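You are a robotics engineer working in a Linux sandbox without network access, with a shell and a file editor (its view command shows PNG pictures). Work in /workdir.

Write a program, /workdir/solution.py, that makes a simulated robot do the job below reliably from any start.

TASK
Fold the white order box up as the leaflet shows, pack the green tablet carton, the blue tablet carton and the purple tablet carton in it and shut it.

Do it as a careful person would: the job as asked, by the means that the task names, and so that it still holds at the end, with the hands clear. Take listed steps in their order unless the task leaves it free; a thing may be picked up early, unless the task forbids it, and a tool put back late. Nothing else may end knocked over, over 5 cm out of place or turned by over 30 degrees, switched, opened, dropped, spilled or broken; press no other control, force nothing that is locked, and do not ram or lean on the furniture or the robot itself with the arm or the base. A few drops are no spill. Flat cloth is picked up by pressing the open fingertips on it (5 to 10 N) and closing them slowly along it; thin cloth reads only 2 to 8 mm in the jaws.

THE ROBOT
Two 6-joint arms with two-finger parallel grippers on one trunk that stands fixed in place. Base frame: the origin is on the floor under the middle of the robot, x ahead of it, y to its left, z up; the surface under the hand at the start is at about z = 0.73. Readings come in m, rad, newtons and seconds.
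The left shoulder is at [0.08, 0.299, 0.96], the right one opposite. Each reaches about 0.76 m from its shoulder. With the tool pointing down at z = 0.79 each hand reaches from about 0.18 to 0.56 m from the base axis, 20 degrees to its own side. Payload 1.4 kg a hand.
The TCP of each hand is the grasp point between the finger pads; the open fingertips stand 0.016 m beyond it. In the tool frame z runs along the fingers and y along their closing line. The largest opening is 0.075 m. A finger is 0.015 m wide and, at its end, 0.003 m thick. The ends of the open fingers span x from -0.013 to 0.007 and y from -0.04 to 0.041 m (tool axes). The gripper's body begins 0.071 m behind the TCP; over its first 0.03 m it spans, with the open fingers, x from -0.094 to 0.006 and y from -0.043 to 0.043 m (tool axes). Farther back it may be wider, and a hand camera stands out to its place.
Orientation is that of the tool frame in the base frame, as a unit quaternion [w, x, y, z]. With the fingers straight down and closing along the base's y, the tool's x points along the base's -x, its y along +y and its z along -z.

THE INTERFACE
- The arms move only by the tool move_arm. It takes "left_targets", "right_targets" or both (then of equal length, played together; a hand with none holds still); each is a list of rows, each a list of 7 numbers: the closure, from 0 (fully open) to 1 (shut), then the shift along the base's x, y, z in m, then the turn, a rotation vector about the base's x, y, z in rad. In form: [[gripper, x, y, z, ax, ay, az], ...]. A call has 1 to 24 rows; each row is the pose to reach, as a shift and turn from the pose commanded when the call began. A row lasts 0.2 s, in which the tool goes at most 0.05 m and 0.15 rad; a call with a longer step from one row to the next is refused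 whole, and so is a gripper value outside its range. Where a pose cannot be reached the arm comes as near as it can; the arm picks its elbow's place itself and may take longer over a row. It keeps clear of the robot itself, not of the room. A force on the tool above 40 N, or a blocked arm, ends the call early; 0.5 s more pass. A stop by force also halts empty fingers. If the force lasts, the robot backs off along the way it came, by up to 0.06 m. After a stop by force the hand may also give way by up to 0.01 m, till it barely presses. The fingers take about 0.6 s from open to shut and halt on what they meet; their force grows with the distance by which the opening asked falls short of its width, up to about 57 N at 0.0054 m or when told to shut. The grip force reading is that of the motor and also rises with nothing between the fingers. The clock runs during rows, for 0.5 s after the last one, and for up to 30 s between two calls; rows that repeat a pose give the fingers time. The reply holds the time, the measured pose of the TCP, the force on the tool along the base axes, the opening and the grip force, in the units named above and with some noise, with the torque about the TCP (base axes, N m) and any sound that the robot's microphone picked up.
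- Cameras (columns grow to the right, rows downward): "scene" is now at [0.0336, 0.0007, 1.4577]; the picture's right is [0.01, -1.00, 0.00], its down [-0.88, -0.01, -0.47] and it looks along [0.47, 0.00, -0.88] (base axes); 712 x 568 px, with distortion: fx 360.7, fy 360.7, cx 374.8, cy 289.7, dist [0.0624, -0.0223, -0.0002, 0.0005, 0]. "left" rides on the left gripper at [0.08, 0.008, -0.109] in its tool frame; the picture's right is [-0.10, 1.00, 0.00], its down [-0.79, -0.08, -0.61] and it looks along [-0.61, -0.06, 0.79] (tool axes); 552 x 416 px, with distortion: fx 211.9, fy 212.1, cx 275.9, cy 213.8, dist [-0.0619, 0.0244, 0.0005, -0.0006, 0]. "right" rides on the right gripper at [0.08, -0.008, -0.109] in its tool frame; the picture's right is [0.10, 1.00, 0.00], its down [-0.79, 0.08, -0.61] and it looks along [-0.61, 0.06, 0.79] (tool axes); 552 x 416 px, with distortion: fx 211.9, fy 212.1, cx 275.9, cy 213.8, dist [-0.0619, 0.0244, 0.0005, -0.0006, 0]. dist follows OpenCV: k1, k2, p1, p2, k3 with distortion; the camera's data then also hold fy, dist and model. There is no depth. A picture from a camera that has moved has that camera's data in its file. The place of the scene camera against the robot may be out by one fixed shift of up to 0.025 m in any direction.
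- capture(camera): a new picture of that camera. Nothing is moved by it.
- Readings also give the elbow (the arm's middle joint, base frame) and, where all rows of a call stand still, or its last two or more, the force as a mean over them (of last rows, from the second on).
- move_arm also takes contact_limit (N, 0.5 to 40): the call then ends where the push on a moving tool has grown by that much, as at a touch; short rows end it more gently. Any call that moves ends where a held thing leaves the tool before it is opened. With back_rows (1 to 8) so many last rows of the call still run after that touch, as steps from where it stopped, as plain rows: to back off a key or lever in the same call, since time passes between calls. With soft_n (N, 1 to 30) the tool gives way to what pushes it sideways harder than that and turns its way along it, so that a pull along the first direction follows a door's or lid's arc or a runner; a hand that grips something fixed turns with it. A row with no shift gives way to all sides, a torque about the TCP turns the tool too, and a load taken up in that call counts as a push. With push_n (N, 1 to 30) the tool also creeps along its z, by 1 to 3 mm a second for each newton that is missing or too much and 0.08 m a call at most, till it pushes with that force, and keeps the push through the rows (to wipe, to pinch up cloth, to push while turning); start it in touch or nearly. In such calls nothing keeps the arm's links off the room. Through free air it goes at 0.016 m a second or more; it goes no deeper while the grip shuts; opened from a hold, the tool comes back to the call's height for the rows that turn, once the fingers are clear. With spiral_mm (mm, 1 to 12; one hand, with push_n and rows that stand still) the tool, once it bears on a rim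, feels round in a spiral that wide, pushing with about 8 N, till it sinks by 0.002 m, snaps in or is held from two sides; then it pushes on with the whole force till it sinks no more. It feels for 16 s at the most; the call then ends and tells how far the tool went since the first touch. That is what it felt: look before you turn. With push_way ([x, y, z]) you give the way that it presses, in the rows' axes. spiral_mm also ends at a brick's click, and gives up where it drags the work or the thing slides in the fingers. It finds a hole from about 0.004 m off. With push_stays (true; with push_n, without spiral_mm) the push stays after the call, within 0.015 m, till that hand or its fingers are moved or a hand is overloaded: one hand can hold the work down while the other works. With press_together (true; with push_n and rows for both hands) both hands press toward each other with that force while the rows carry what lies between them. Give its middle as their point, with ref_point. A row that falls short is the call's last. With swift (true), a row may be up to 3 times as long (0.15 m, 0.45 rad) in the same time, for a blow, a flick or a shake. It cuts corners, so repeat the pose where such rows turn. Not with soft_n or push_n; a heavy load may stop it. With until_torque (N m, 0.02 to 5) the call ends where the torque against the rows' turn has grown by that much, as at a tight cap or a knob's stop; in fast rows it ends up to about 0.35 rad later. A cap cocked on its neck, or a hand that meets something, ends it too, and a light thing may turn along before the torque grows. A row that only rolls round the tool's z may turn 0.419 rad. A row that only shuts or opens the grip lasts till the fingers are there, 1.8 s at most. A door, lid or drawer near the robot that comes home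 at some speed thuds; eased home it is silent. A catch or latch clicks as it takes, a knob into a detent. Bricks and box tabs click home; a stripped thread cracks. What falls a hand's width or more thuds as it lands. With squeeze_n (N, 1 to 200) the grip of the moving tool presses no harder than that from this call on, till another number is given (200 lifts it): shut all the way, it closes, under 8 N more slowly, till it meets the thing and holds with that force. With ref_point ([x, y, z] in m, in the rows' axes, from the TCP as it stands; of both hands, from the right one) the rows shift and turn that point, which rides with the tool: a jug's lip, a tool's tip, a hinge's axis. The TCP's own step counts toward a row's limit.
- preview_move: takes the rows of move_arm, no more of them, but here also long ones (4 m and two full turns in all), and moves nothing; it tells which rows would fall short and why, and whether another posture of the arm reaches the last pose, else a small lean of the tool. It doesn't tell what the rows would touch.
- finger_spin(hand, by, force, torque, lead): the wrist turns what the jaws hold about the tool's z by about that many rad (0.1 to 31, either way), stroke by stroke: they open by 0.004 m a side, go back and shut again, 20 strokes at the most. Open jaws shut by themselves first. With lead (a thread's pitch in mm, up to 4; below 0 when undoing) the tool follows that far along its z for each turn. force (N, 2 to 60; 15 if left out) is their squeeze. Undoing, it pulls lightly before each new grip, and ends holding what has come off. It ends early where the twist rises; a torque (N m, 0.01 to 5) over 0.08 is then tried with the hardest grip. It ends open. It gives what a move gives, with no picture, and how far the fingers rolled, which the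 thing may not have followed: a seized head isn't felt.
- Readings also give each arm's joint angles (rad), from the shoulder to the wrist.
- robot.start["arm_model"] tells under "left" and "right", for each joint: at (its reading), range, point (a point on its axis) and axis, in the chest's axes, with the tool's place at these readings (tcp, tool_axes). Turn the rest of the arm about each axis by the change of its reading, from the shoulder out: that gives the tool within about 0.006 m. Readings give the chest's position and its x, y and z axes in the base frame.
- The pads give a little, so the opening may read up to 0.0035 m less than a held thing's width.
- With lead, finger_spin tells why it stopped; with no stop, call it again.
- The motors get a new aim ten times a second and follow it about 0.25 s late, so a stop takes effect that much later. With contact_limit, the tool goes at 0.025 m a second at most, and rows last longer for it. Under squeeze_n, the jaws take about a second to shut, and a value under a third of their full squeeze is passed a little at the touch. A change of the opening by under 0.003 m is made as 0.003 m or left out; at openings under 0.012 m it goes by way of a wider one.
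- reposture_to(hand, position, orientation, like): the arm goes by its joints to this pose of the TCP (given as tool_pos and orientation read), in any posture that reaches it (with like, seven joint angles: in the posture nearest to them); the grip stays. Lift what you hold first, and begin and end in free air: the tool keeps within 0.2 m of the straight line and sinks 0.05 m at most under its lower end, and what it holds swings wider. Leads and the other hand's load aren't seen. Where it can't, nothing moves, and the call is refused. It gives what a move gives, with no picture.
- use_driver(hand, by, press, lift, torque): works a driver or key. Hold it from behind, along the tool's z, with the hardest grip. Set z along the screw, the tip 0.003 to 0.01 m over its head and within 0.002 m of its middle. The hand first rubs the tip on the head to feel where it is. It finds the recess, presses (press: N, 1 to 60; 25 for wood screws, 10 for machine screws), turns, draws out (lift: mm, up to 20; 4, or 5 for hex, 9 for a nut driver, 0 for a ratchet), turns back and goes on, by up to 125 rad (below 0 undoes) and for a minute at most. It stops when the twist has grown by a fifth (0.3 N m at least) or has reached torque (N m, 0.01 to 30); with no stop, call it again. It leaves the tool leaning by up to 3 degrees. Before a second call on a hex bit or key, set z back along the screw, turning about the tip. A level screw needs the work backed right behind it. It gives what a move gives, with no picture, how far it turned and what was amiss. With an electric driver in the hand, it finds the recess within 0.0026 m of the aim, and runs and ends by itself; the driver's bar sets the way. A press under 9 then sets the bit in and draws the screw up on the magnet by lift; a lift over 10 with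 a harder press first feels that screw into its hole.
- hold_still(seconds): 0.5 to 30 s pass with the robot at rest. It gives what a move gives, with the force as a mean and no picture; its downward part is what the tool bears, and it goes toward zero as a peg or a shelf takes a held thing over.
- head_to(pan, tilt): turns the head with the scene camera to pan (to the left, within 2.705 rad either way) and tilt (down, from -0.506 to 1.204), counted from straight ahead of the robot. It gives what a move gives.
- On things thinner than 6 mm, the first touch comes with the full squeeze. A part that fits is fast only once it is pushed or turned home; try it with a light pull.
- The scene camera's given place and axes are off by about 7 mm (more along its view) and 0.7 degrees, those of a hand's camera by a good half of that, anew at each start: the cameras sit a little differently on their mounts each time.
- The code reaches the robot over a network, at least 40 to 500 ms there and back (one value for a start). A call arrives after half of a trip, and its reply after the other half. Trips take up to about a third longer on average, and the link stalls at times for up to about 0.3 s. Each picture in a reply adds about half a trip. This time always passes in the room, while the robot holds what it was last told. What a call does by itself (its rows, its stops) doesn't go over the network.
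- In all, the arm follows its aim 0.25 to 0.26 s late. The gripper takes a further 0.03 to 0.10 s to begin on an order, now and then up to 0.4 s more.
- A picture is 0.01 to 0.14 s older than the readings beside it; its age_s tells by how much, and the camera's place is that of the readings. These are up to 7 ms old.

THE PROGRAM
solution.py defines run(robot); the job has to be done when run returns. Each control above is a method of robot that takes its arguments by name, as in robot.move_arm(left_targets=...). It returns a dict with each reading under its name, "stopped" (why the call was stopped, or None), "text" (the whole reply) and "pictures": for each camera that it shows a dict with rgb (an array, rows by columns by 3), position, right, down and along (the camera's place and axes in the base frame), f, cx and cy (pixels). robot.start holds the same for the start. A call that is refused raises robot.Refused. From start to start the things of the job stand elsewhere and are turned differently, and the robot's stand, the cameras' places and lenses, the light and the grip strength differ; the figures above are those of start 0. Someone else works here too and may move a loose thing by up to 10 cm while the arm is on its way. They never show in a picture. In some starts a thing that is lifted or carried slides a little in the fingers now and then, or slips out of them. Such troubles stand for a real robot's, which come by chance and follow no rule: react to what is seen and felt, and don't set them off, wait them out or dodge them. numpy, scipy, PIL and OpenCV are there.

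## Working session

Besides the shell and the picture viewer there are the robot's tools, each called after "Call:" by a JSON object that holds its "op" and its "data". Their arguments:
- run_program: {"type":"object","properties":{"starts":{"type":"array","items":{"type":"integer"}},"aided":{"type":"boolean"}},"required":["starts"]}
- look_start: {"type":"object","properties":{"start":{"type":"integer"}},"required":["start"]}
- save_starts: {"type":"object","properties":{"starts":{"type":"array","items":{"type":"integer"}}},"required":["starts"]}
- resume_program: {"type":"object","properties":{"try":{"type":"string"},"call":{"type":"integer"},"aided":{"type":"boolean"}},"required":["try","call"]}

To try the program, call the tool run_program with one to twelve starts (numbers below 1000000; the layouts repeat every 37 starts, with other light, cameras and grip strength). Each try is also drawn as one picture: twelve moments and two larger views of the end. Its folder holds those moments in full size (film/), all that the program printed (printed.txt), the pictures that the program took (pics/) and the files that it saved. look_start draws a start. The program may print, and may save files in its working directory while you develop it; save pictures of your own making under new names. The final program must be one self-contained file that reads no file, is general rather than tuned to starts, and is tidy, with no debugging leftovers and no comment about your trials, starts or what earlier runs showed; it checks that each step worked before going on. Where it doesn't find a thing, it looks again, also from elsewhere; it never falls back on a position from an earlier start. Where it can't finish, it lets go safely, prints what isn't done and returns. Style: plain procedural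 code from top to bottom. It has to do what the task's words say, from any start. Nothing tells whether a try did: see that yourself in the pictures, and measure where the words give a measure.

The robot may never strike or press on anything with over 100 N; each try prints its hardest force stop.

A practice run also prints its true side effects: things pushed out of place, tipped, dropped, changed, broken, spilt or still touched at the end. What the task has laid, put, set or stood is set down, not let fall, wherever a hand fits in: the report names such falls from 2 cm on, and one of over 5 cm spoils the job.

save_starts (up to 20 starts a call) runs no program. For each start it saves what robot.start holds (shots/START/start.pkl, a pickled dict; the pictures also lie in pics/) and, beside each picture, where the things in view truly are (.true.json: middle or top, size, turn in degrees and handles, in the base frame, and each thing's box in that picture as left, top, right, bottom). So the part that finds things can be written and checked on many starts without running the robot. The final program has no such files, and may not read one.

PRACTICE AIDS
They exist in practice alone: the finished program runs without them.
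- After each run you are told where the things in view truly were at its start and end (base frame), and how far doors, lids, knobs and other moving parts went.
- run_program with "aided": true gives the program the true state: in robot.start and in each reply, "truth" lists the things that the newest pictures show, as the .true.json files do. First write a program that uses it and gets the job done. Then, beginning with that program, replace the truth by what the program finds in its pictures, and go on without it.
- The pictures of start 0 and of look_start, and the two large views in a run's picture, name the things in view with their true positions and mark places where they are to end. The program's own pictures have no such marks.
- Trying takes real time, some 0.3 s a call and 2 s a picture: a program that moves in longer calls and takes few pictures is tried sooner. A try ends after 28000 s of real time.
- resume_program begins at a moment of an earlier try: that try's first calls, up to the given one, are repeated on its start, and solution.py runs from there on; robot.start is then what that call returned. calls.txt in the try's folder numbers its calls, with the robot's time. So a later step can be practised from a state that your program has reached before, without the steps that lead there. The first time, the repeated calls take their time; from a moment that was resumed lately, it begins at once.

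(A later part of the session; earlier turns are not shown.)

```bash
cd /workdir && cat c1.py c4.py
```

```text
"""Fold the white order box, pack the three tablet cartons in it and shut it."""
import re
from contextlib import suppress
from types import SimpleNamespace

import cv2
import numpy as np
from scipy import ndimage, sparse
from scipy.sparse.csgraph import dijkstra
from scipy.spatial.transform import Rotation

S = SimpleNamespace()          # everything that the program knows at the moment
HANDS = ('left', 'right')
TABLE = 0.73
UP = np.array([0, 0, 1.0])


class Stuck(Exception):
    """The job can't go on; the text says what isn't done."""


class Halted(Exception):
    """A move ended before its last waypoint."""


class Moved(Exception):
    """A thing isn't where it was, so the plan has to be made anew."""


def sind(a):
    return np.sin(np.radians(a))


def cosd(a):
    return np.cos(np.radians(a))


def dot(a, b):
    return (a * b).sum(-1)


def turn(vector):
    return Rotation.from_rotvec(vector).as_matrix()


def turn_vector(R):
    return Rotation.from_matrix(R).as_rotvec()


def about(axis, degrees):
    return turn(np.multiply.outer(np.radians(degrees), axis))


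def wrap(degrees):
    return (degrees + 180) % 360 - 180


def other(hand):
    return HANDS[1 - HANDS.index(hand)]


# ---------------------------------------------------------------- the arms

SHOULDER = {'left': np.array([0.06, 0.3, 0.96]), 'right': np.array([0.06, -0.3, 0.96])}
UPPER_ARM, FOREARM, ELBOW_BEND, HAND_LINK = 0.264, np.hypot(0.06, 0.245), np.arctan2(0.06, 0.245), 0.074
WRIST = np.array([0.044, 0, 0.1662])       # from the wrist to the TCP, tool axes
TIP = np.array([0, 0, 0.016])
DOWN = np.diag([-1.0, 1, -1])
JOINT_LOW = np.array([-2.5, -1.536, 0.3, -1.536, -1.536, -2.06])
JOINT_HIGH = np.array([2.5, 2.06, 3.05, 1.536, 1.536, 2.06])
JOINT_STIFFNESS = np.array([80, 80, 80, 10, 10, 10.0])
FARTHEST_LEAD = 0.095                      # an arm that stays farther behind its command counts as blocked
OPEN = 75.0                                # jaw openings are in mm


def joints_for(hand, p, R):
    """The six joint angles that put the TCP at p, R (any number of poses at once)."""
    z = R[..., 2]
    wrist = p - R @ WRIST - SHOULDER[hand]
    swing = np.arctan2(wrist[..., 1], wrist[..., 0])
    out = np.stack([np.cos(swing), np.sin(swing), 0 * swing], -1)
    pitch = np.arctan2(dot(z, out), z[..., 2]) % (2 * np.pi)
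    axis = np.cos(pitch)[..., None] * out - np.sin(pitch)[..., None] * UP
    far = dot(wrist, out) - 0.02 - HAND_LINK * np.sin(pitch)
    high = wrist[..., 2] - HAND_LINK * np.cos(pitch)
    bend = np.arccos(np.clip((far ** 2 + high ** 2 - UPPER_ARM ** 2 - FOREARM ** 2) / (2 * UPPER_ARM * FOREARM), -1, 1))
    lift = np.arctan2(far, high) - np.arctan2(FOREARM * np.sin(bend), UPPER_ARM + FOREARM * np.cos(bend))
    elbow = bend + ELBOW_BEND
    sideways = -np.arcsin(np.clip(dot(z, np.cross(UP, out)), -1, 1))
    roll = np.arctan2(dot(R[..., 0], np.cross(z, axis)), dot(R[..., 0], axis))
    return np.stack([swing, lift, elbow, pitch - lift - elbow, sideways, roll], -1)


def pose_for(hand, q):
    """The TCP's position, axes and Jacobian at the joint angles q."""
    q = np.moveaxis(q, -1, 0)[..., None]
    out = np.concatenate([np.cos(q[0]), np.sin(q[0]), 0 * q[0]], -1)
    side = np.cross(UP, out)
    pitch = q[1] + q[2] + q[3]
    upper, fore, link, axis = (np.sin(a) * out + np.cos(a) * UP
                               for a in (q[1], q[1] + q[2] - ELBOW_BEND, pitch, pitch + np.pi / 2))
    z = np.cos(q[4]) * link - np.sin(q[4]) * side
    x = np.cos(q[5]) * axis + np.sin(q[5]) * np.cross(z, axis)
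    R = np.stack([x, np.cross(z, x), z], -1)
    points = SHOULDER[hand] + np.cumsum([0 * out, 0.02 * out, UPPER_ARM * upper, FOREARM * fore, HAND_LINK * link, 0 * out], 0)
    p = points[5] + R @ WRIST
    axes = np.array([UP + 0 * out, side, side, side, axis, z])
    return p, R, np.moveaxis(np.concatenate([np.cross(axes, p - points), axes], -1), 0, -1)


def give(hand, q, load):
    """How far the soft joints yield when the tool pushes with the load (force and torque)."""
    return (load[..., None] * pose_for(hand, q)[2]).sum(-2) / JOINT_STIFFNESS


def joint_margin(q):
    return np.minimum((q - JOINT_LOW) * [1, 1, 0.25, 1, 1, 1], JOINT_HIGH - q).min(-1)


def spheres(hand, p, R, jaws=OPEN):
    """Centres and radii of spheres that cover the fingers (the first six), the hand and the forearm."""
    y = jaws / 2000
    own = [(x, s * (y + dy), z, r) for x, dy, z, r in
           ((-0.001, 0.002, 0.009, 0.008), (-0.012, 0.005, -0.015, 0.016), (-0.028, 0.004, -0.05, 0.028)) for s in (1, -1)]
    own += [(x, s * 0.02, -0.09, 0.032) for x in (-0.068, -0.02) for s in (1, -1)]
    own = np.array(own + [(-0.044, 0, -0.125, 0.036), (-0.044, 0, -0.166, 0.04), (0.085, 0, -0.118, 0.032), (0.035, 0, -0.115, 0.022)])
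    centres = p[..., None, :] + np.einsum('...ij,kj->...ki', R, own[:, :3])
    q = joints_for(hand, p, R)
    out = np.stack([np.cos(q[..., 0]), np.sin(q[..., 0]), 0 * q[..., 0]], -1)
    pitch = q[..., 1:4].sum(-1)
    link, axis, fore = (np.sin(a)[..., None] * out + np.cos(a)[..., None] * UP
                        for a in (pitch, pitch + np.pi / 2, q[..., 1] + q[..., 2] - ELBOW_BEND))
    wrist = centres[..., 11, :]
    arm = [wrist - 0.04 * axis] + [wrist - HAND_LINK * link - back * fore for back in (0, 0.06, 0.12, 0.18)]
    return np.concatenate([centres, np.stack(arm, -2)], -2), np.r_[own[:, 3], 0.038, 0.042, 0.04, 0.04, 0.04]


def gap(first, second):
    (a, ra), (b, rb) = first, second
    return (np.linalg.norm(a[..., :, None, :] - b[..., None, :, :], axis=-1) - ra[:, None] - rb).min((-1, -2))


def read_pose(hand):
    R = Rotation.from_quat(np.roll(S.reply[hand + '_orientation'], -1)).as_matrix()
    return np.array(S.reply[hand + '_tool_pos']), R


def read_joints(hand):
    return joints_for(hand, *read_pose(hand))


def joint_error(hand):
    """How far the joints truly are from their readings, as far as the pictures have told."""
    return S.mean[ARM[hand]].reshape(2, 6).sum(0)


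def pose(hand):
    return pose_for(hand, read_joints(hand) + joint_error(hand))[:2]


def opening(hand):
    return S.reply[hand + '_grip_width'] * 1000


def waypoint(point, R, jaws, force=(0, 0, 0), at=TIP):
    """The tool's point `at` is to be at `point` and to push with `force` there."""
    lever = R @ at
    return SimpleNamespace(p=point - lever, R=R, jaws=jaws, load=np.r_[force, np.cross(lever, force)])


def changed(w, **new):
    return SimpleNamespace(**{**vars(w), **new})


def forget_aim(hand):
    S.sent[hand] = read_pose(hand)
    S.last_q[hand] = read_joints(hand)
    p, R = pose(hand)
    S.aim[hand] = changed(S.aim[hand], p=p, R=R, load=np.zeros(6))


def steps_between(a, b, count):
    swing = turn_vector(b.R @ a.R.T)
    return [changed(b, p=a.p + (b.p - a.p) * k, R=turn(swing * k) @ a.R, load=a.load + (b.load - a.load) * k)
            for k in np.arange(1, count + 1) / count]


def step_count(a, b, step, swing, push=np.inf):
    load = np.linalg.norm((b.load - a.load) * [1, 1, 0.6, 10, 10, 10])
    return 1 + int(max(np.linalg.norm(b.p - a.p) / step, np.linalg.norm(turn_vector(b.R @ a.R.T)) / swing, load / push))


def command_for(hand, w):
    """The pose to ask for so that the soft joints bring the tool to w and push as w says."""
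    q = joints_for(hand, w.p, w.R) - joint_error(hand)
    S.heading[hand] = np.clip(S.heading[hand] + (q - S.last_q[hand]) / 0.001, -1, 1)
    S.last_q[hand] = q
    sag, friction = S.lag[hand].T
    lead = give(hand, q, w.load)
    lead *= FARTHEST_LEAD / max(np.linalg.norm(pose_for(hand, q)[2][:3] @ lead), FARTHEST_LEAD)
    q = q + sag + friction * S.heading[hand] + lead
    p, R = pose_for(hand, np.clip(q, JOINT_LOW + 0.005, JOINT_HIGH - 0.005))[:2]
    return changed(w, p=p, R=R, aim=w)


def learn_lag(hand, before):
    """After a free move: update each joint's sag and friction from how far it stayed behind."""
    q, asked = read_joints(hand), joints_for(hand, *S.sent[hand])
    for j, heading in enumerate(S.heading[hand]):
        P = S.lag_cov[hand][j] = S.lag_cov[hand][j] + np.diag([0.0015, 0.001]) ** 2
        if abs(heading) > 0.99 and ((q[j] - before[j]) * heading > 0.002 or (S.last_q[hand][j] - q[j]) * heading > 0):
            H = np.array([1, heading])
            gain = P @ H / (H @ P @ H + 0.002 ** 2)
            S.lag[hand][j] = np.clip(S.lag[hand][j] + gain * (asked[j] - q[j] - H @ S.lag[hand][j]), [-0.025, 0], [0.025, 0.035])
            S.lag_cov[hand][j] = P - np.outer(gain, H @ P)


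def rows_for(hand, path, step, swing):
    """The poses to ask for on the way through the waypoints; each knows the waypoints that are still to come."""
    aim, rows = S.aim[hand], [changed(S.aim[hand], p=S.sent[hand][0], R=S.sent[hand][1])]
    for i, target in enumerate(path):
        for w in steps_between(aim, target, step_count(aim, target, step, swing, 4)):
            asked = changed(command_for(hand, w), to_come=path[i:])
            rows += steps_between(rows[-1], asked, step_count(rows[-1], asked, 0.048, 0.145))
        aim = target
    return rows[1:]


def go(hand, *path, step=0.025, swing=0.1, free=False, **options):
    """Lead a hand through the waypoints; `free` says that it touches nothing and may fall short on the way."""
    before, rows, breaks = read_joints(hand), rows_for(hand, path, step, swing), 0
    while rows:
        call, rows, (p, R) = rows[:24], rows[24:], S.sent[hand]
        targets = [np.r_[np.clip(1 - w.jaws / OPEN, 0, 1), w.p - p, turn_vector(w.R @ R.T)].tolist() for w in call]
        S.reply = S.robot.move_arm(**{hand + '_targets': targets}, **options)
        S.clicks += S.reply['text'].count('click')
        S.sent[hand], S.aim[hand] = (call[-1].p, call[-1].R), call[-1].aim
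        stop = S.reply['stopped']
        if stop or 'out of reach' in S.reply['text']:
            holding, breaks = S.aim[other(hand)], breaks + 1
            for each in HANDS if stop else [hand]:
                forget_aim(each)
            if stop and 'left the tool' in stop and call[-1].jaws > 0 and breaks < 4:
                # Card that only lay between the open jaws has slid on: both hands take up their work again.
                rows = call[int(re.search(r'\d+', stop)[0]) - 1:]
                if holding.load.any():
                    go(other(hand), holding)
            elif stop or not free or breaks > 3:
                raise Halted(stop or 'out of reach')
            rows = rows and rows_for(hand, rows[0].to_come, step, swing)
    if free and not breaks and read_joints(hand)[2] > 0.8:
        learn_lag(hand, before)


def wait(seconds=0.5):
    S.reply = S.robot.hold_still(seconds=seconds)
    S.clicks += S.reply['text'].count('click')


def settle(hand, tolerance=0.0015):
    """Take out what the joints' friction left of the last free move."""
    for _ in range(2):
        if np.linalg.norm(pose(hand)[0] - S.aim[hand].p) > tolerance:
            S.last_q[hand] = read_joints(hand)
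            go(hand, S.aim[hand], free=True)


def raised(w, height, **new):
    return changed(w, p=w.p + height * UP, load=np.zeros(6), **new)


def come_down(hand, *path):
    """A free move that ends close over something: the last stretch is slow, so that a touch is soft."""
    go(hand, *path[:-1], raised(path[-1], 0.016), free=True)
    settle(hand, 0.004)
    go(hand, path[-1], step=0.007, free=True)


# ---------------------------------------------------------------- getting about

ORIGIN = np.zeros(3)
REST = {hand: np.array([1.25 * s, -0.1, 1.85, 1.3, 0, 0]) for hand, s in zip(HANDS, (1, -1))}
ENOUGH, AMPLE = 0.1, 0.24         # comfort, counted like a joint's distance from its limit in rad


def tool_axes(z, x):
    x = x - z * dot(x, z)[..., None]
    x = x / np.linalg.norm(x, axis=-1, keepdims=True)
    return np.stack([x, np.cross(z, x), z], -1)


def from_plate(centres, radii):
    """How far spheres keep from the plate that the arms stand on."""
    return (np.stack([centres[..., 0] - 0.17, centres[..., 2] - 0.89, abs(centres[..., 1]) - 0.42]) - radii).max(0)


def comfort(hand, p, R, load):
    """The least room that the joints and the arm have along each of many paths (rows of poses)."""
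    q = joints_for(hand, p, R)
    least = joint_margin(q).min(-1)
    rows = least > 0.05
    least[~rows] -= 1
    p, R, q, load = p[rows], R[rows], q[rows], np.broadcast_to(load, q.shape)[rows]
    centres, radii = spheres(hand, p, R, 60)
    room = np.minimum(from_plate(centres, radii), look_up(S.room, centres) - radii) - 0.012
    room = np.minimum(room, 2 * (carton_distance(centres) - radii)).min(-1)
    room = np.minimum(room, (centres[..., 2] - radii - TABLE - 0.01)[..., 6:].min(-1))
    footing = look_up(S.footing, centres[..., :2, :]).min(-1) + (load[..., 2] > -5)
    # Under a hard press, a light push to the side comes out right only across the arm's plane.
    across = abs(load[..., 1] * np.cos(q[..., 0]) - load[..., 0] * np.sin(q[..., 0]))
    feel = np.where((load[..., 2] < -16) & load[..., :2].any(-1), 0.01 + 0.04 * across, 1)
    spare = np.min([5 * room, 5 * footing, feel, joint_margin(q + give(hand, q, load))], 0)
    least[rows] = np.minimum(least[rows], ENOUGH + spare.min(-1))
    return least


def ease(paths, places):
    """The comfort of the hands' paths, laid out round the origin, when moved to each of the places (x, y, turn)."""
    places = np.reshape(places, (-1, 3))
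    T = about(UP, places[:, 2])[:, None]
    least = np.full(len(places), 1.0)
    for hand, path in paths.items():
        rows = least > 0.05
        p, R, load = (np.array([getattr(w, part) for w in path]) for part in ('p', 'R', 'load'))
        p = (T[rows] @ p[..., None])[..., 0] + places[rows, None] * [1, 1, 0]
        load = (T[rows, None] @ load.reshape(-1, 2, 3, 1)).reshape(*p.shape[:2], 6)
        least[rows] = np.minimum(least[rows], comfort(hand, p, T[rows] @ R, load))
    return least


def box_points(box):
    """Points all over the box's panels."""
    corners = panel_corners(box)
    return np.vstack([c.mean(0) + (np.vstack([c, (c + np.roll(c, 1, 0)) / 2]) - c.mean(0)) * share for c in corners for share in (1, 0.5)])


def joint_route(hand, *stops):
    """The TCP's poses on the way through the stops, which are joint angles."""
    q = np.vstack([np.linspace(a, b, 2 + int(abs(b - a).max() / 0.13))[1:] for a, b in zip(stops, stops[1:])])
    return pose_for(hand, np.vstack([stops[0], q]))[:2]


def travel(hand, goal):
    """Bring a free hand to the goal by the lowest route that keeps clear of everything."""
    def lifted(w, height):
        w = raised(w, max(0, height - (w.p + w.R @ TIP)[2]))
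        nearer = w.p + np.outer(np.arange(0, 0.3, 0.02), (SHOULDER[hand] - w.p) * [1, 1, 0])
        q = joints_for(hand, nearer, w.R[None])
        return np.clip(q[np.argmax(np.minimum(joint_margin(q), 0.1))], JOINT_LOW + 0.06, JOINT_HIGH - 0.06)

    def room_on(route):
        centres, radii = spheres(hand, *route)
        box = box_points(S.mean[BOX])
        return min((look_up(S.room, centres) - radii).min(), from_plate(centres, radii).min() + 0.02,
< truncated lines 355-359 >
...      ends = [(lifted(S.aim[hand], height), lifted(goal, height)) for height in (0.82, 0.86, 0.9, 0.94)]
        routes = [joint_route(hand, a, b) for a, b in ends]
        routes += [joint_route(hand, a, np.r_[a[0], REST[hand][1:]], np.r_[b[0], REST[hand][1:]], b) for a, b in ends[::2]]
        rooms = np.array([room_on(route) for route in routes])
        path = [changed(raised(goal, 0), p=p, R=R) for p, R in zip(*routes[np.argmax(rooms > rooms.max() - 0.004)])]
        if rooms.max() < 0.01: note('tight travel', hand, rooms.round(3))  #dev
        go(hand, changed(path[0], jaws=S.aim[hand].jaws), *path[1:], goal, step=0.04, swing=0.14, free=True, squeeze_n=200)
    else:
        go(hand, goal, free=True, squeeze_n=200)
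    if np.linalg.norm(pose(hand)[0] - goal.p) > 0.04:
        raise Halted


def at_rest(hand):
    return abs(read_joints(hand) - REST[hand]).max() < 0.25


def rest(*hands):
    for hand in hands:
        if not at_rest(hand):
            travel(hand, waypoint(*pose_for(hand, REST[hand])[:2], OPEN, at=ORIGIN))


def let_go(hand):
    """After a halt: set a held carton down, open the jaws and draw the hand back along its fingers."""
    for attempt in range(4):
        try:
            forget_aim(hand)
            if S.aim[hand].jaws == 0 and opening(hand) > 30 and attempt == 0:
                go(hand, raised(S.aim[hand], TABLE + TIP[2] + 0.01 - S.aim[hand].p[2]), step=0.008)
                forget_aim(hand)
            here = changed(S.aim[hand], jaws=min(opening(hand) + 25, OPEN) if opening(hand) > 1.5 else 0)
            go(hand, here, here, changed(here, p=here.p + 0.015 * UP - 0.035 * here.R[:, 2]), squeeze_n=200)
            return
        except Halted:
            pass


def let_go_of_all():
    for hand in sorted(HANDS, key=lambda hand: abs(S.aim[hand].load[2])):
        if not at_rest(hand):
            let_go(hand)
    loosen(0.01, 3)


def side_views():
    """Pictures of the table from the scene camera and then from the hands, one after the other."""
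    rest(*HANDS)
    yield picture('scene')
    for hand in HANDS:
        for share in (1, 0.3, -0.4):
            travel(hand, waypoint(*pose_for(hand, REST[hand] * [share, 1, 1, 1, 1, 1])[:2], OPEN, at=ORIGIN))
            yield picture(hand)
        rest(hand)


def find_box():
    """Look for the box all over the table."""
    for view in side_views():
        expect(slice(0, 3), S.mean[:3], [0.3, 0.3, 180])
        view = look(view, reach=0.32, turns=range(-180, 180, 4))
        if view:
            return view
    raise Stuck("the box can't be seen")


def see_box(hand, unsure=None):
    if not look(picture(hand), unsure):
        find_box()
        raise Moved


def approach(hand, goal, unsure=None):
    """Bring a hand near the box and make sure that the box is still there."""
    before = S.mean[:3].copy()
    travel(hand, goal)
    see_box(hand, unsure)
    if apart(before, S.mean) > 0.03:
        raise Moved


def crease_frame(box, crease, way, facing):
    """A vertical plane across a crease: its origin, the way outward, and the way to the hand's camera."""
    out = about(UP, box[2]) @ np.array([*way, 0])
    return SimpleNamespace(origin=on_box(box, *crease, 0), out=out, along=facing * np.cross(UP, out))


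def straddle(frame, r, z, tilt, jaws, finger=0, force=(0, 0), bears=None, squeeze=0):
    """The jaws across a crease, with one fingertip (1 outer, -1 inner) r mm outward and z mm over the table.

    A positive tilt leans the hand inward. The force (outward, up) acts on that fingertip, or at `bears`
    between the two; the jaws are told to shut by `squeeze` mm more than they can.
    """
    R = tool_axes(sind(tilt) * frame.out - cosd(tilt) * UP, frame.along)
    half = R[:, 1] * np.sign(R[:, 1] @ frame.out) * jaws / 2000
    middle = frame.origin + (r * frame.out + z * UP) / 1000 - finger * half
    lever = (finger if bears is None else bears) * half
    return waypoint(middle + lever, R, jaws - squeeze, force[0] * frame.out + force[1] * UP, TIP + lever @ R)


def fingertip(hand, frame, finger):
    """Where one fingertip is in a crease's plane (mm outward, mm up)."""
    p, R = pose(hand)
    tip = p + R @ TIP + finger * R[:, 1] * np.sign(R[:, 1] @ frame.out) * opening(hand) / 2000 - frame.origin
    return np.array([tip @ frame.out, tip[2]]) * 1000


def grip(hand, w, force):
    """Shut the jaws at the waypoint and tell how far apart they stay."""
    go(hand, changed(w, jaws=0), squeeze_n=force)
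    wait(1)
    note('grip', round(opening(hand), 1))  #dev
    return opening(hand)


# ---------------------------------------------------------------- dragging a thing with a fingertip

def leaning_axes(hand, points):
    """The hand's axes for pressing on the points; it leans the more the farther they are."""
    back = (SHOULDER[hand] - points) * [1, 1, 0]
    far = np.linalg.norm(back, axis=-1, keepdims=True)
    lean = np.interp(far, (0.38, 0.53, 0.66), (0, 30, 50))
    return tool_axes(-sind(lean) * back / far - cosd(lean) * UP, np.cross(UP, back) * np.sign(SHOULDER[hand][1]))


def drag_ease(hand, points, R=None):
    """How well the hand presses on each of the points, or on one point with each of the axes R."""
    R = (leaning_axes(hand, points) if R is None else R)[:, None].repeat(2, 1)
    return comfort(hand, points[..., None, :] + [[0, 0, 0], [0, 0, 0.06]] - R @ TIP, R, np.array([0, 0, -6.0, 0, 0, 0]))


def over_point(hand, point):
    return waypoint(point + 0.07 * UP, leaning_axes(hand, point), OPEN)


def drag(hand, points, axes):
    """Press the shut fingers on the first point and draw what lies under them through the others."""
    first, last = waypoint(points[0], axes[0], 0), waypoint(points[-1], axes[-1], 0)
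    come_down(hand, *[raised(first, 0.07)] * 2, raised(first, 0.008))
    ahead = np.gradient(points, axis=0)
    pulls = 3.5 * ahead / (np.linalg.norm(ahead, axis=1, keepdims=True) + 1e-9)
    pulls[-1] = 0
    go(hand, first, waypoint(points[0], first.R, 0, -6 * UP),
       *[waypoint(point, R, 0, pull - 6 * UP) for point, R, pull in zip(points, axes, pulls)], step=0.01)
    go(hand, last, raised(last, 0.07), raised(last, 0.07, jaws=OPEN))


# ---------------------------------------------------------------- bringing the box to where a job can be done

WALLS = {'right side': ((86.5, 0), (1, 0)), 'left side': ((-86.5, 0), (-1, 0)), 'front wall': ((0, -53), (0, -1))}
BALANCE = (0, 44, 3)       # the point by which the flat blank is dragged


def wall_grip(box, name, facing, z, jaws, r=0):
    return straddle(crease_frame(box, *WALLS[name], facing), r, z, 0, jaws)


def grip_outline(hand, name, facing):
    return {hand: [wall_grip(ORIGIN, name, facing, z, 45) for z in (17, 60)]}


def from_here(places):
    """A planned row of places, made to begin where the box truly is."""
    return places + np.linspace(1, 0, len(places))[:, None] * (S.mean[:3] - places[0])


def slide_box(hand, name, facing, places=None):
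    """Take the box by a standing wall, which sets that wall upright, and slide it through the places."""
    lean, z = 20 * cosd(angle(name)), 24 if S.packed else 17
    approach(hand, wall_grip(S.mean[BOX], name, facing, 60, OPEN, lean))
    box = S.mean[:3].copy()
    places = [box] if places is None else from_here(places)
    come_down(hand, wall_grip(box, name, facing, 60, 45, lean), wall_grip(box, name, facing, z, 45, lean))
    held = 1 < grip(hand, wall_grip(box, name, facing, z, 0), 40) < 14
    if held:
        box = places[-1]
        go(hand, *[wall_grip(place, name, facing, z + 1, 0) for place in places], wall_grip(box, name, facing, z, 0), step=0.015)
    go(hand, *[wall_grip(box, name, facing, z, 45, lean)] * 3, wall_grip(box, name, facing, 60, 45, lean),
       wall_grip(box, name, facing, 60, OPEN, lean), squeeze_n=200)
    expect(slice(0, 3), box, [0.006, 0.006, 3])
    if held and 'front' not in S.done:
        expect(FOLD[name], 82, 2)
        S.done.add('upright ' + name)
    see_box(hand)


def drag_box(hand, places):
    approach(hand, over_point(hand, on_box(places[0], *BALANCE)))
    points = np.array([on_box(place, *BALANCE) for place in from_here(places)])
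    drag(hand, points, leaning_axes(hand, points))
    expect(slice(0, 3), places[-1], [0.015, 0.015, 8])
    see_box(hand)


def spread_out(points, places):
    """Points given for the box at the origin, with the box at each of the places."""
    return points @ about(UP, -places[:, 2]) + places[:, None] * [1, 1, 0]


def from_edge(places):
    """How much farther from the table's edge the box would lie at each place than it has to."""
    spine = spread_out(np.array([on_box(ORIGIN, 0, y, 0) for y in (0, 70, 150)]), places)
    return (look_up(S.footing, spine) - [0.035, 0.035, -0.035]).min(1)


def lying_ease(places):
    """How well the box would lie at each place: on the table and clear of other things."""
    points = box_points(np.r_[ORIGIN, S.mean[3:17]])
    points = spread_out(points[np.unique((points[:, :2] / 0.02).round(), axis=0, return_index=True)[1]], places)
    room = np.minimum(np.minimum(look_up(S.room, points), carton_distance(points)) - 0.01, points[..., 0] - 0.12).min(1)
    return ENOUGH + 5 * np.minimum(room, from_edge(places))


def way(job, action, arguments, paths, turn=None):
    """One way of doing a job: what to call, the hands' paths round the box, and about how the box has to be turned."""
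    return SimpleNamespace(job=job, action=action, arguments=arguments, paths=paths, turn=turn, tries=0)


def way_ease(way, places):
    value = np.zeros(len(places))
    rows = abs(wrap(places[:, 2] - way.turn)) < 35 if way.turn is not None else value == 0
    value[rows] = ease(way.paths, places[rows])
    return value


def lack(value):
    return np.where(value > ENOUGH, np.maximum(AMPLE - value, 0) / (AMPLE - ENOUGH), np.inf)


def first_leg(ways):
    """The first leg of the cheapest trip to a place where one of the ways is open.

    Gives how to hold the box and the places to lead it through, or None if it had best stay.
    """
    axes = [at + 0.02 * np.arange(min(int((low - at) / 0.02), 0) - 1, max(int((high - at) / 0.02), 0) + 2)
            for at, low, high in zip(S.mean, (0.24, -0.3), (0.6, 0.3))]
    grid = np.stack(np.meshgrid(*axes, S.mean[2] + np.arange(0, 360, 15), indexing='ij'), -1)
    places, number = grid.reshape(-1, 3), np.arange(grid.size // 3).reshape(grid.shape[:3])
    start = abs(places - S.mean[:3]).sum(1).argmin()
    lying = lying_ease(places)
    lying += np.maximum(ENOUGH + 0.05 - lying[start], 0) * (np.linalg.norm((places - S.mean[:3])[:, :2], axis=1) < 0.09)
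    allowed = np.intersect1d(np.flatnonzero(lying > ENOUGH), number[1:-1, 1:-1])

    holds = [(hand, name, facing) for hand in HANDS for name in WALLS if angle(name) > 50 and (name in S.done or 'front' in S.done)
             for facing in (1, -1) if name == 'front wall' or angle('back wall') < 40] + [(hand, None, None) for hand in HANDS if not S.packed]
    edges = []
    for layer, (hand, name, facing) in enumerate(holds, 1):
        cost = np.full(len(places), np.inf)
        value = (ease(grip_outline(hand, name, facing), places[allowed]) if name else
                 drag_ease(hand, spread_out(on_box(ORIGIN, *BALANCE)[None], places[allowed])[:, 0]))
        cost[allowed] = (0.4 if name else 1) * (1 + 2 * lack(value + 0.02) + 2 * lack(lying[allowed]))
        held, offset = np.flatnonzero(cost < np.inf), layer * len(places)
        edges += [(held, held + offset, cost[held] + (14 if name else 30)), (held + offset, held, cost[held])]
        for step in np.argwhere(np.ones((3, 3, 3))) - 1:
            if step.any() and (name or not step[2]):
                beside = np.roll(number, step, (0, 1, 2)).ravel()[held]
                edges.append((held + offset, beside + offset, cost[beside] * np.linalg.norm(step)))
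    source, target, cost = map(np.concatenate, zip(*edges))
    size = (len(holds) + 1) * len(places)
    graph = sparse.csr_matrix((cost[cost < np.inf], (source[cost < np.inf], target[cost < np.inf])), (size, size))
    cost, previous = dijkstra(graph, indices=start, return_predecessors=True)

    ends = np.flatnonzero(cost[:len(places)] < np.inf)
    lacks = {}
    for way in ways:
        lacks[way.job] = np.minimum(lacks.get(way.job, np.inf), lack(way_ease(way, places[ends])) + 0.3 * way.tries)
    lacks = np.array(list(lacks.values()))
    total = cost[ends] + 40 * lacks.min(0) + 8 * lack(lying[ends]) + np.minimum(40 * lacks, 22).sum(0) - np.minimum(40 * lacks.min(0), 22)
    total += 3000 * np.maximum(-from_edge(places[ends]), 0)
    if total.min() == np.inf:
        raise Stuck('there is no room for the ' + ways[0].job)
    route = [ends[total.argmin()]]
    while route[0] != start:
        route.insert(0, previous[route[0]])
    note('plan', ways[0].job, round(total.min()), places[route[-1]].round(2), 'legs', sum(n < len(places) for n in route) - 1)  #dev
    if len(route) > 1:
        leg = places[np.array(route[1:[node < len(places) for node in route].index(True, 1)]) % len(places)]
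        leg[:, 2] = np.unwrap(leg[:, 2], period=360)
        for _ in range(2):
            leg[1:-1] = (leg[:-2] + 2 * leg[1:-1] + leg[2:]) / 4
        return holds[route[1] // len(places) - 1], leg


def bring(ways):
    """Give the best of the ways if the box lies well for it; else move the box one leg on and raise Moved."""
    place = S.mean[None, :3]
    values = np.array([way_ease(way, place)[0] for way in ways])
    lacks = lack(values) + [0.3 * way.tries for way in ways]
    leg = first_leg(ways) if lacks.min() > 0.35 or from_edge(place) < 0 else None
    if not leg:
        best = ways[np.argmin(lacks - 0.1 * values)]
        note('way', best.arguments, way_ease(best, place).round(2))  #dev
        return best
    (hand, name, facing), places = leg
    note('leg', hand, name and name + '.', facing, places[-1].round(2))  #dev
    rest(other(hand))
    if name:
        slide_box(hand, name, facing, places)
    else:
        drag_box(hand, places)
    raise Moved


def keep_trying(step, tries, complaint):
    """Repeat a step until it tells that its job is done."""
    for _ in range(tries):
        try:
            if step():
                return
        except Moved:
            pass
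        except Halted:
            let_go_of_all()
    raise Stuck(complaint)


def work_through(ways, what):
    """Do each of the jobs that the ways stand for, until it is seen to be done."""
    def step():
        if not jobs <= S.done:
            way = bring([way for way in ways if way.job not in S.done])
            way.tries += 1
            rest(*[hand for hand in HANDS if hand not in way.paths])
            if way.action(*way.arguments):
                S.done.add(way.job)
        return jobs <= S.done

    jobs = {way.job for way in ways}
    keep_trying(step, 10 + 6 * len(jobs), f"the {what} didn't stay folded")
```

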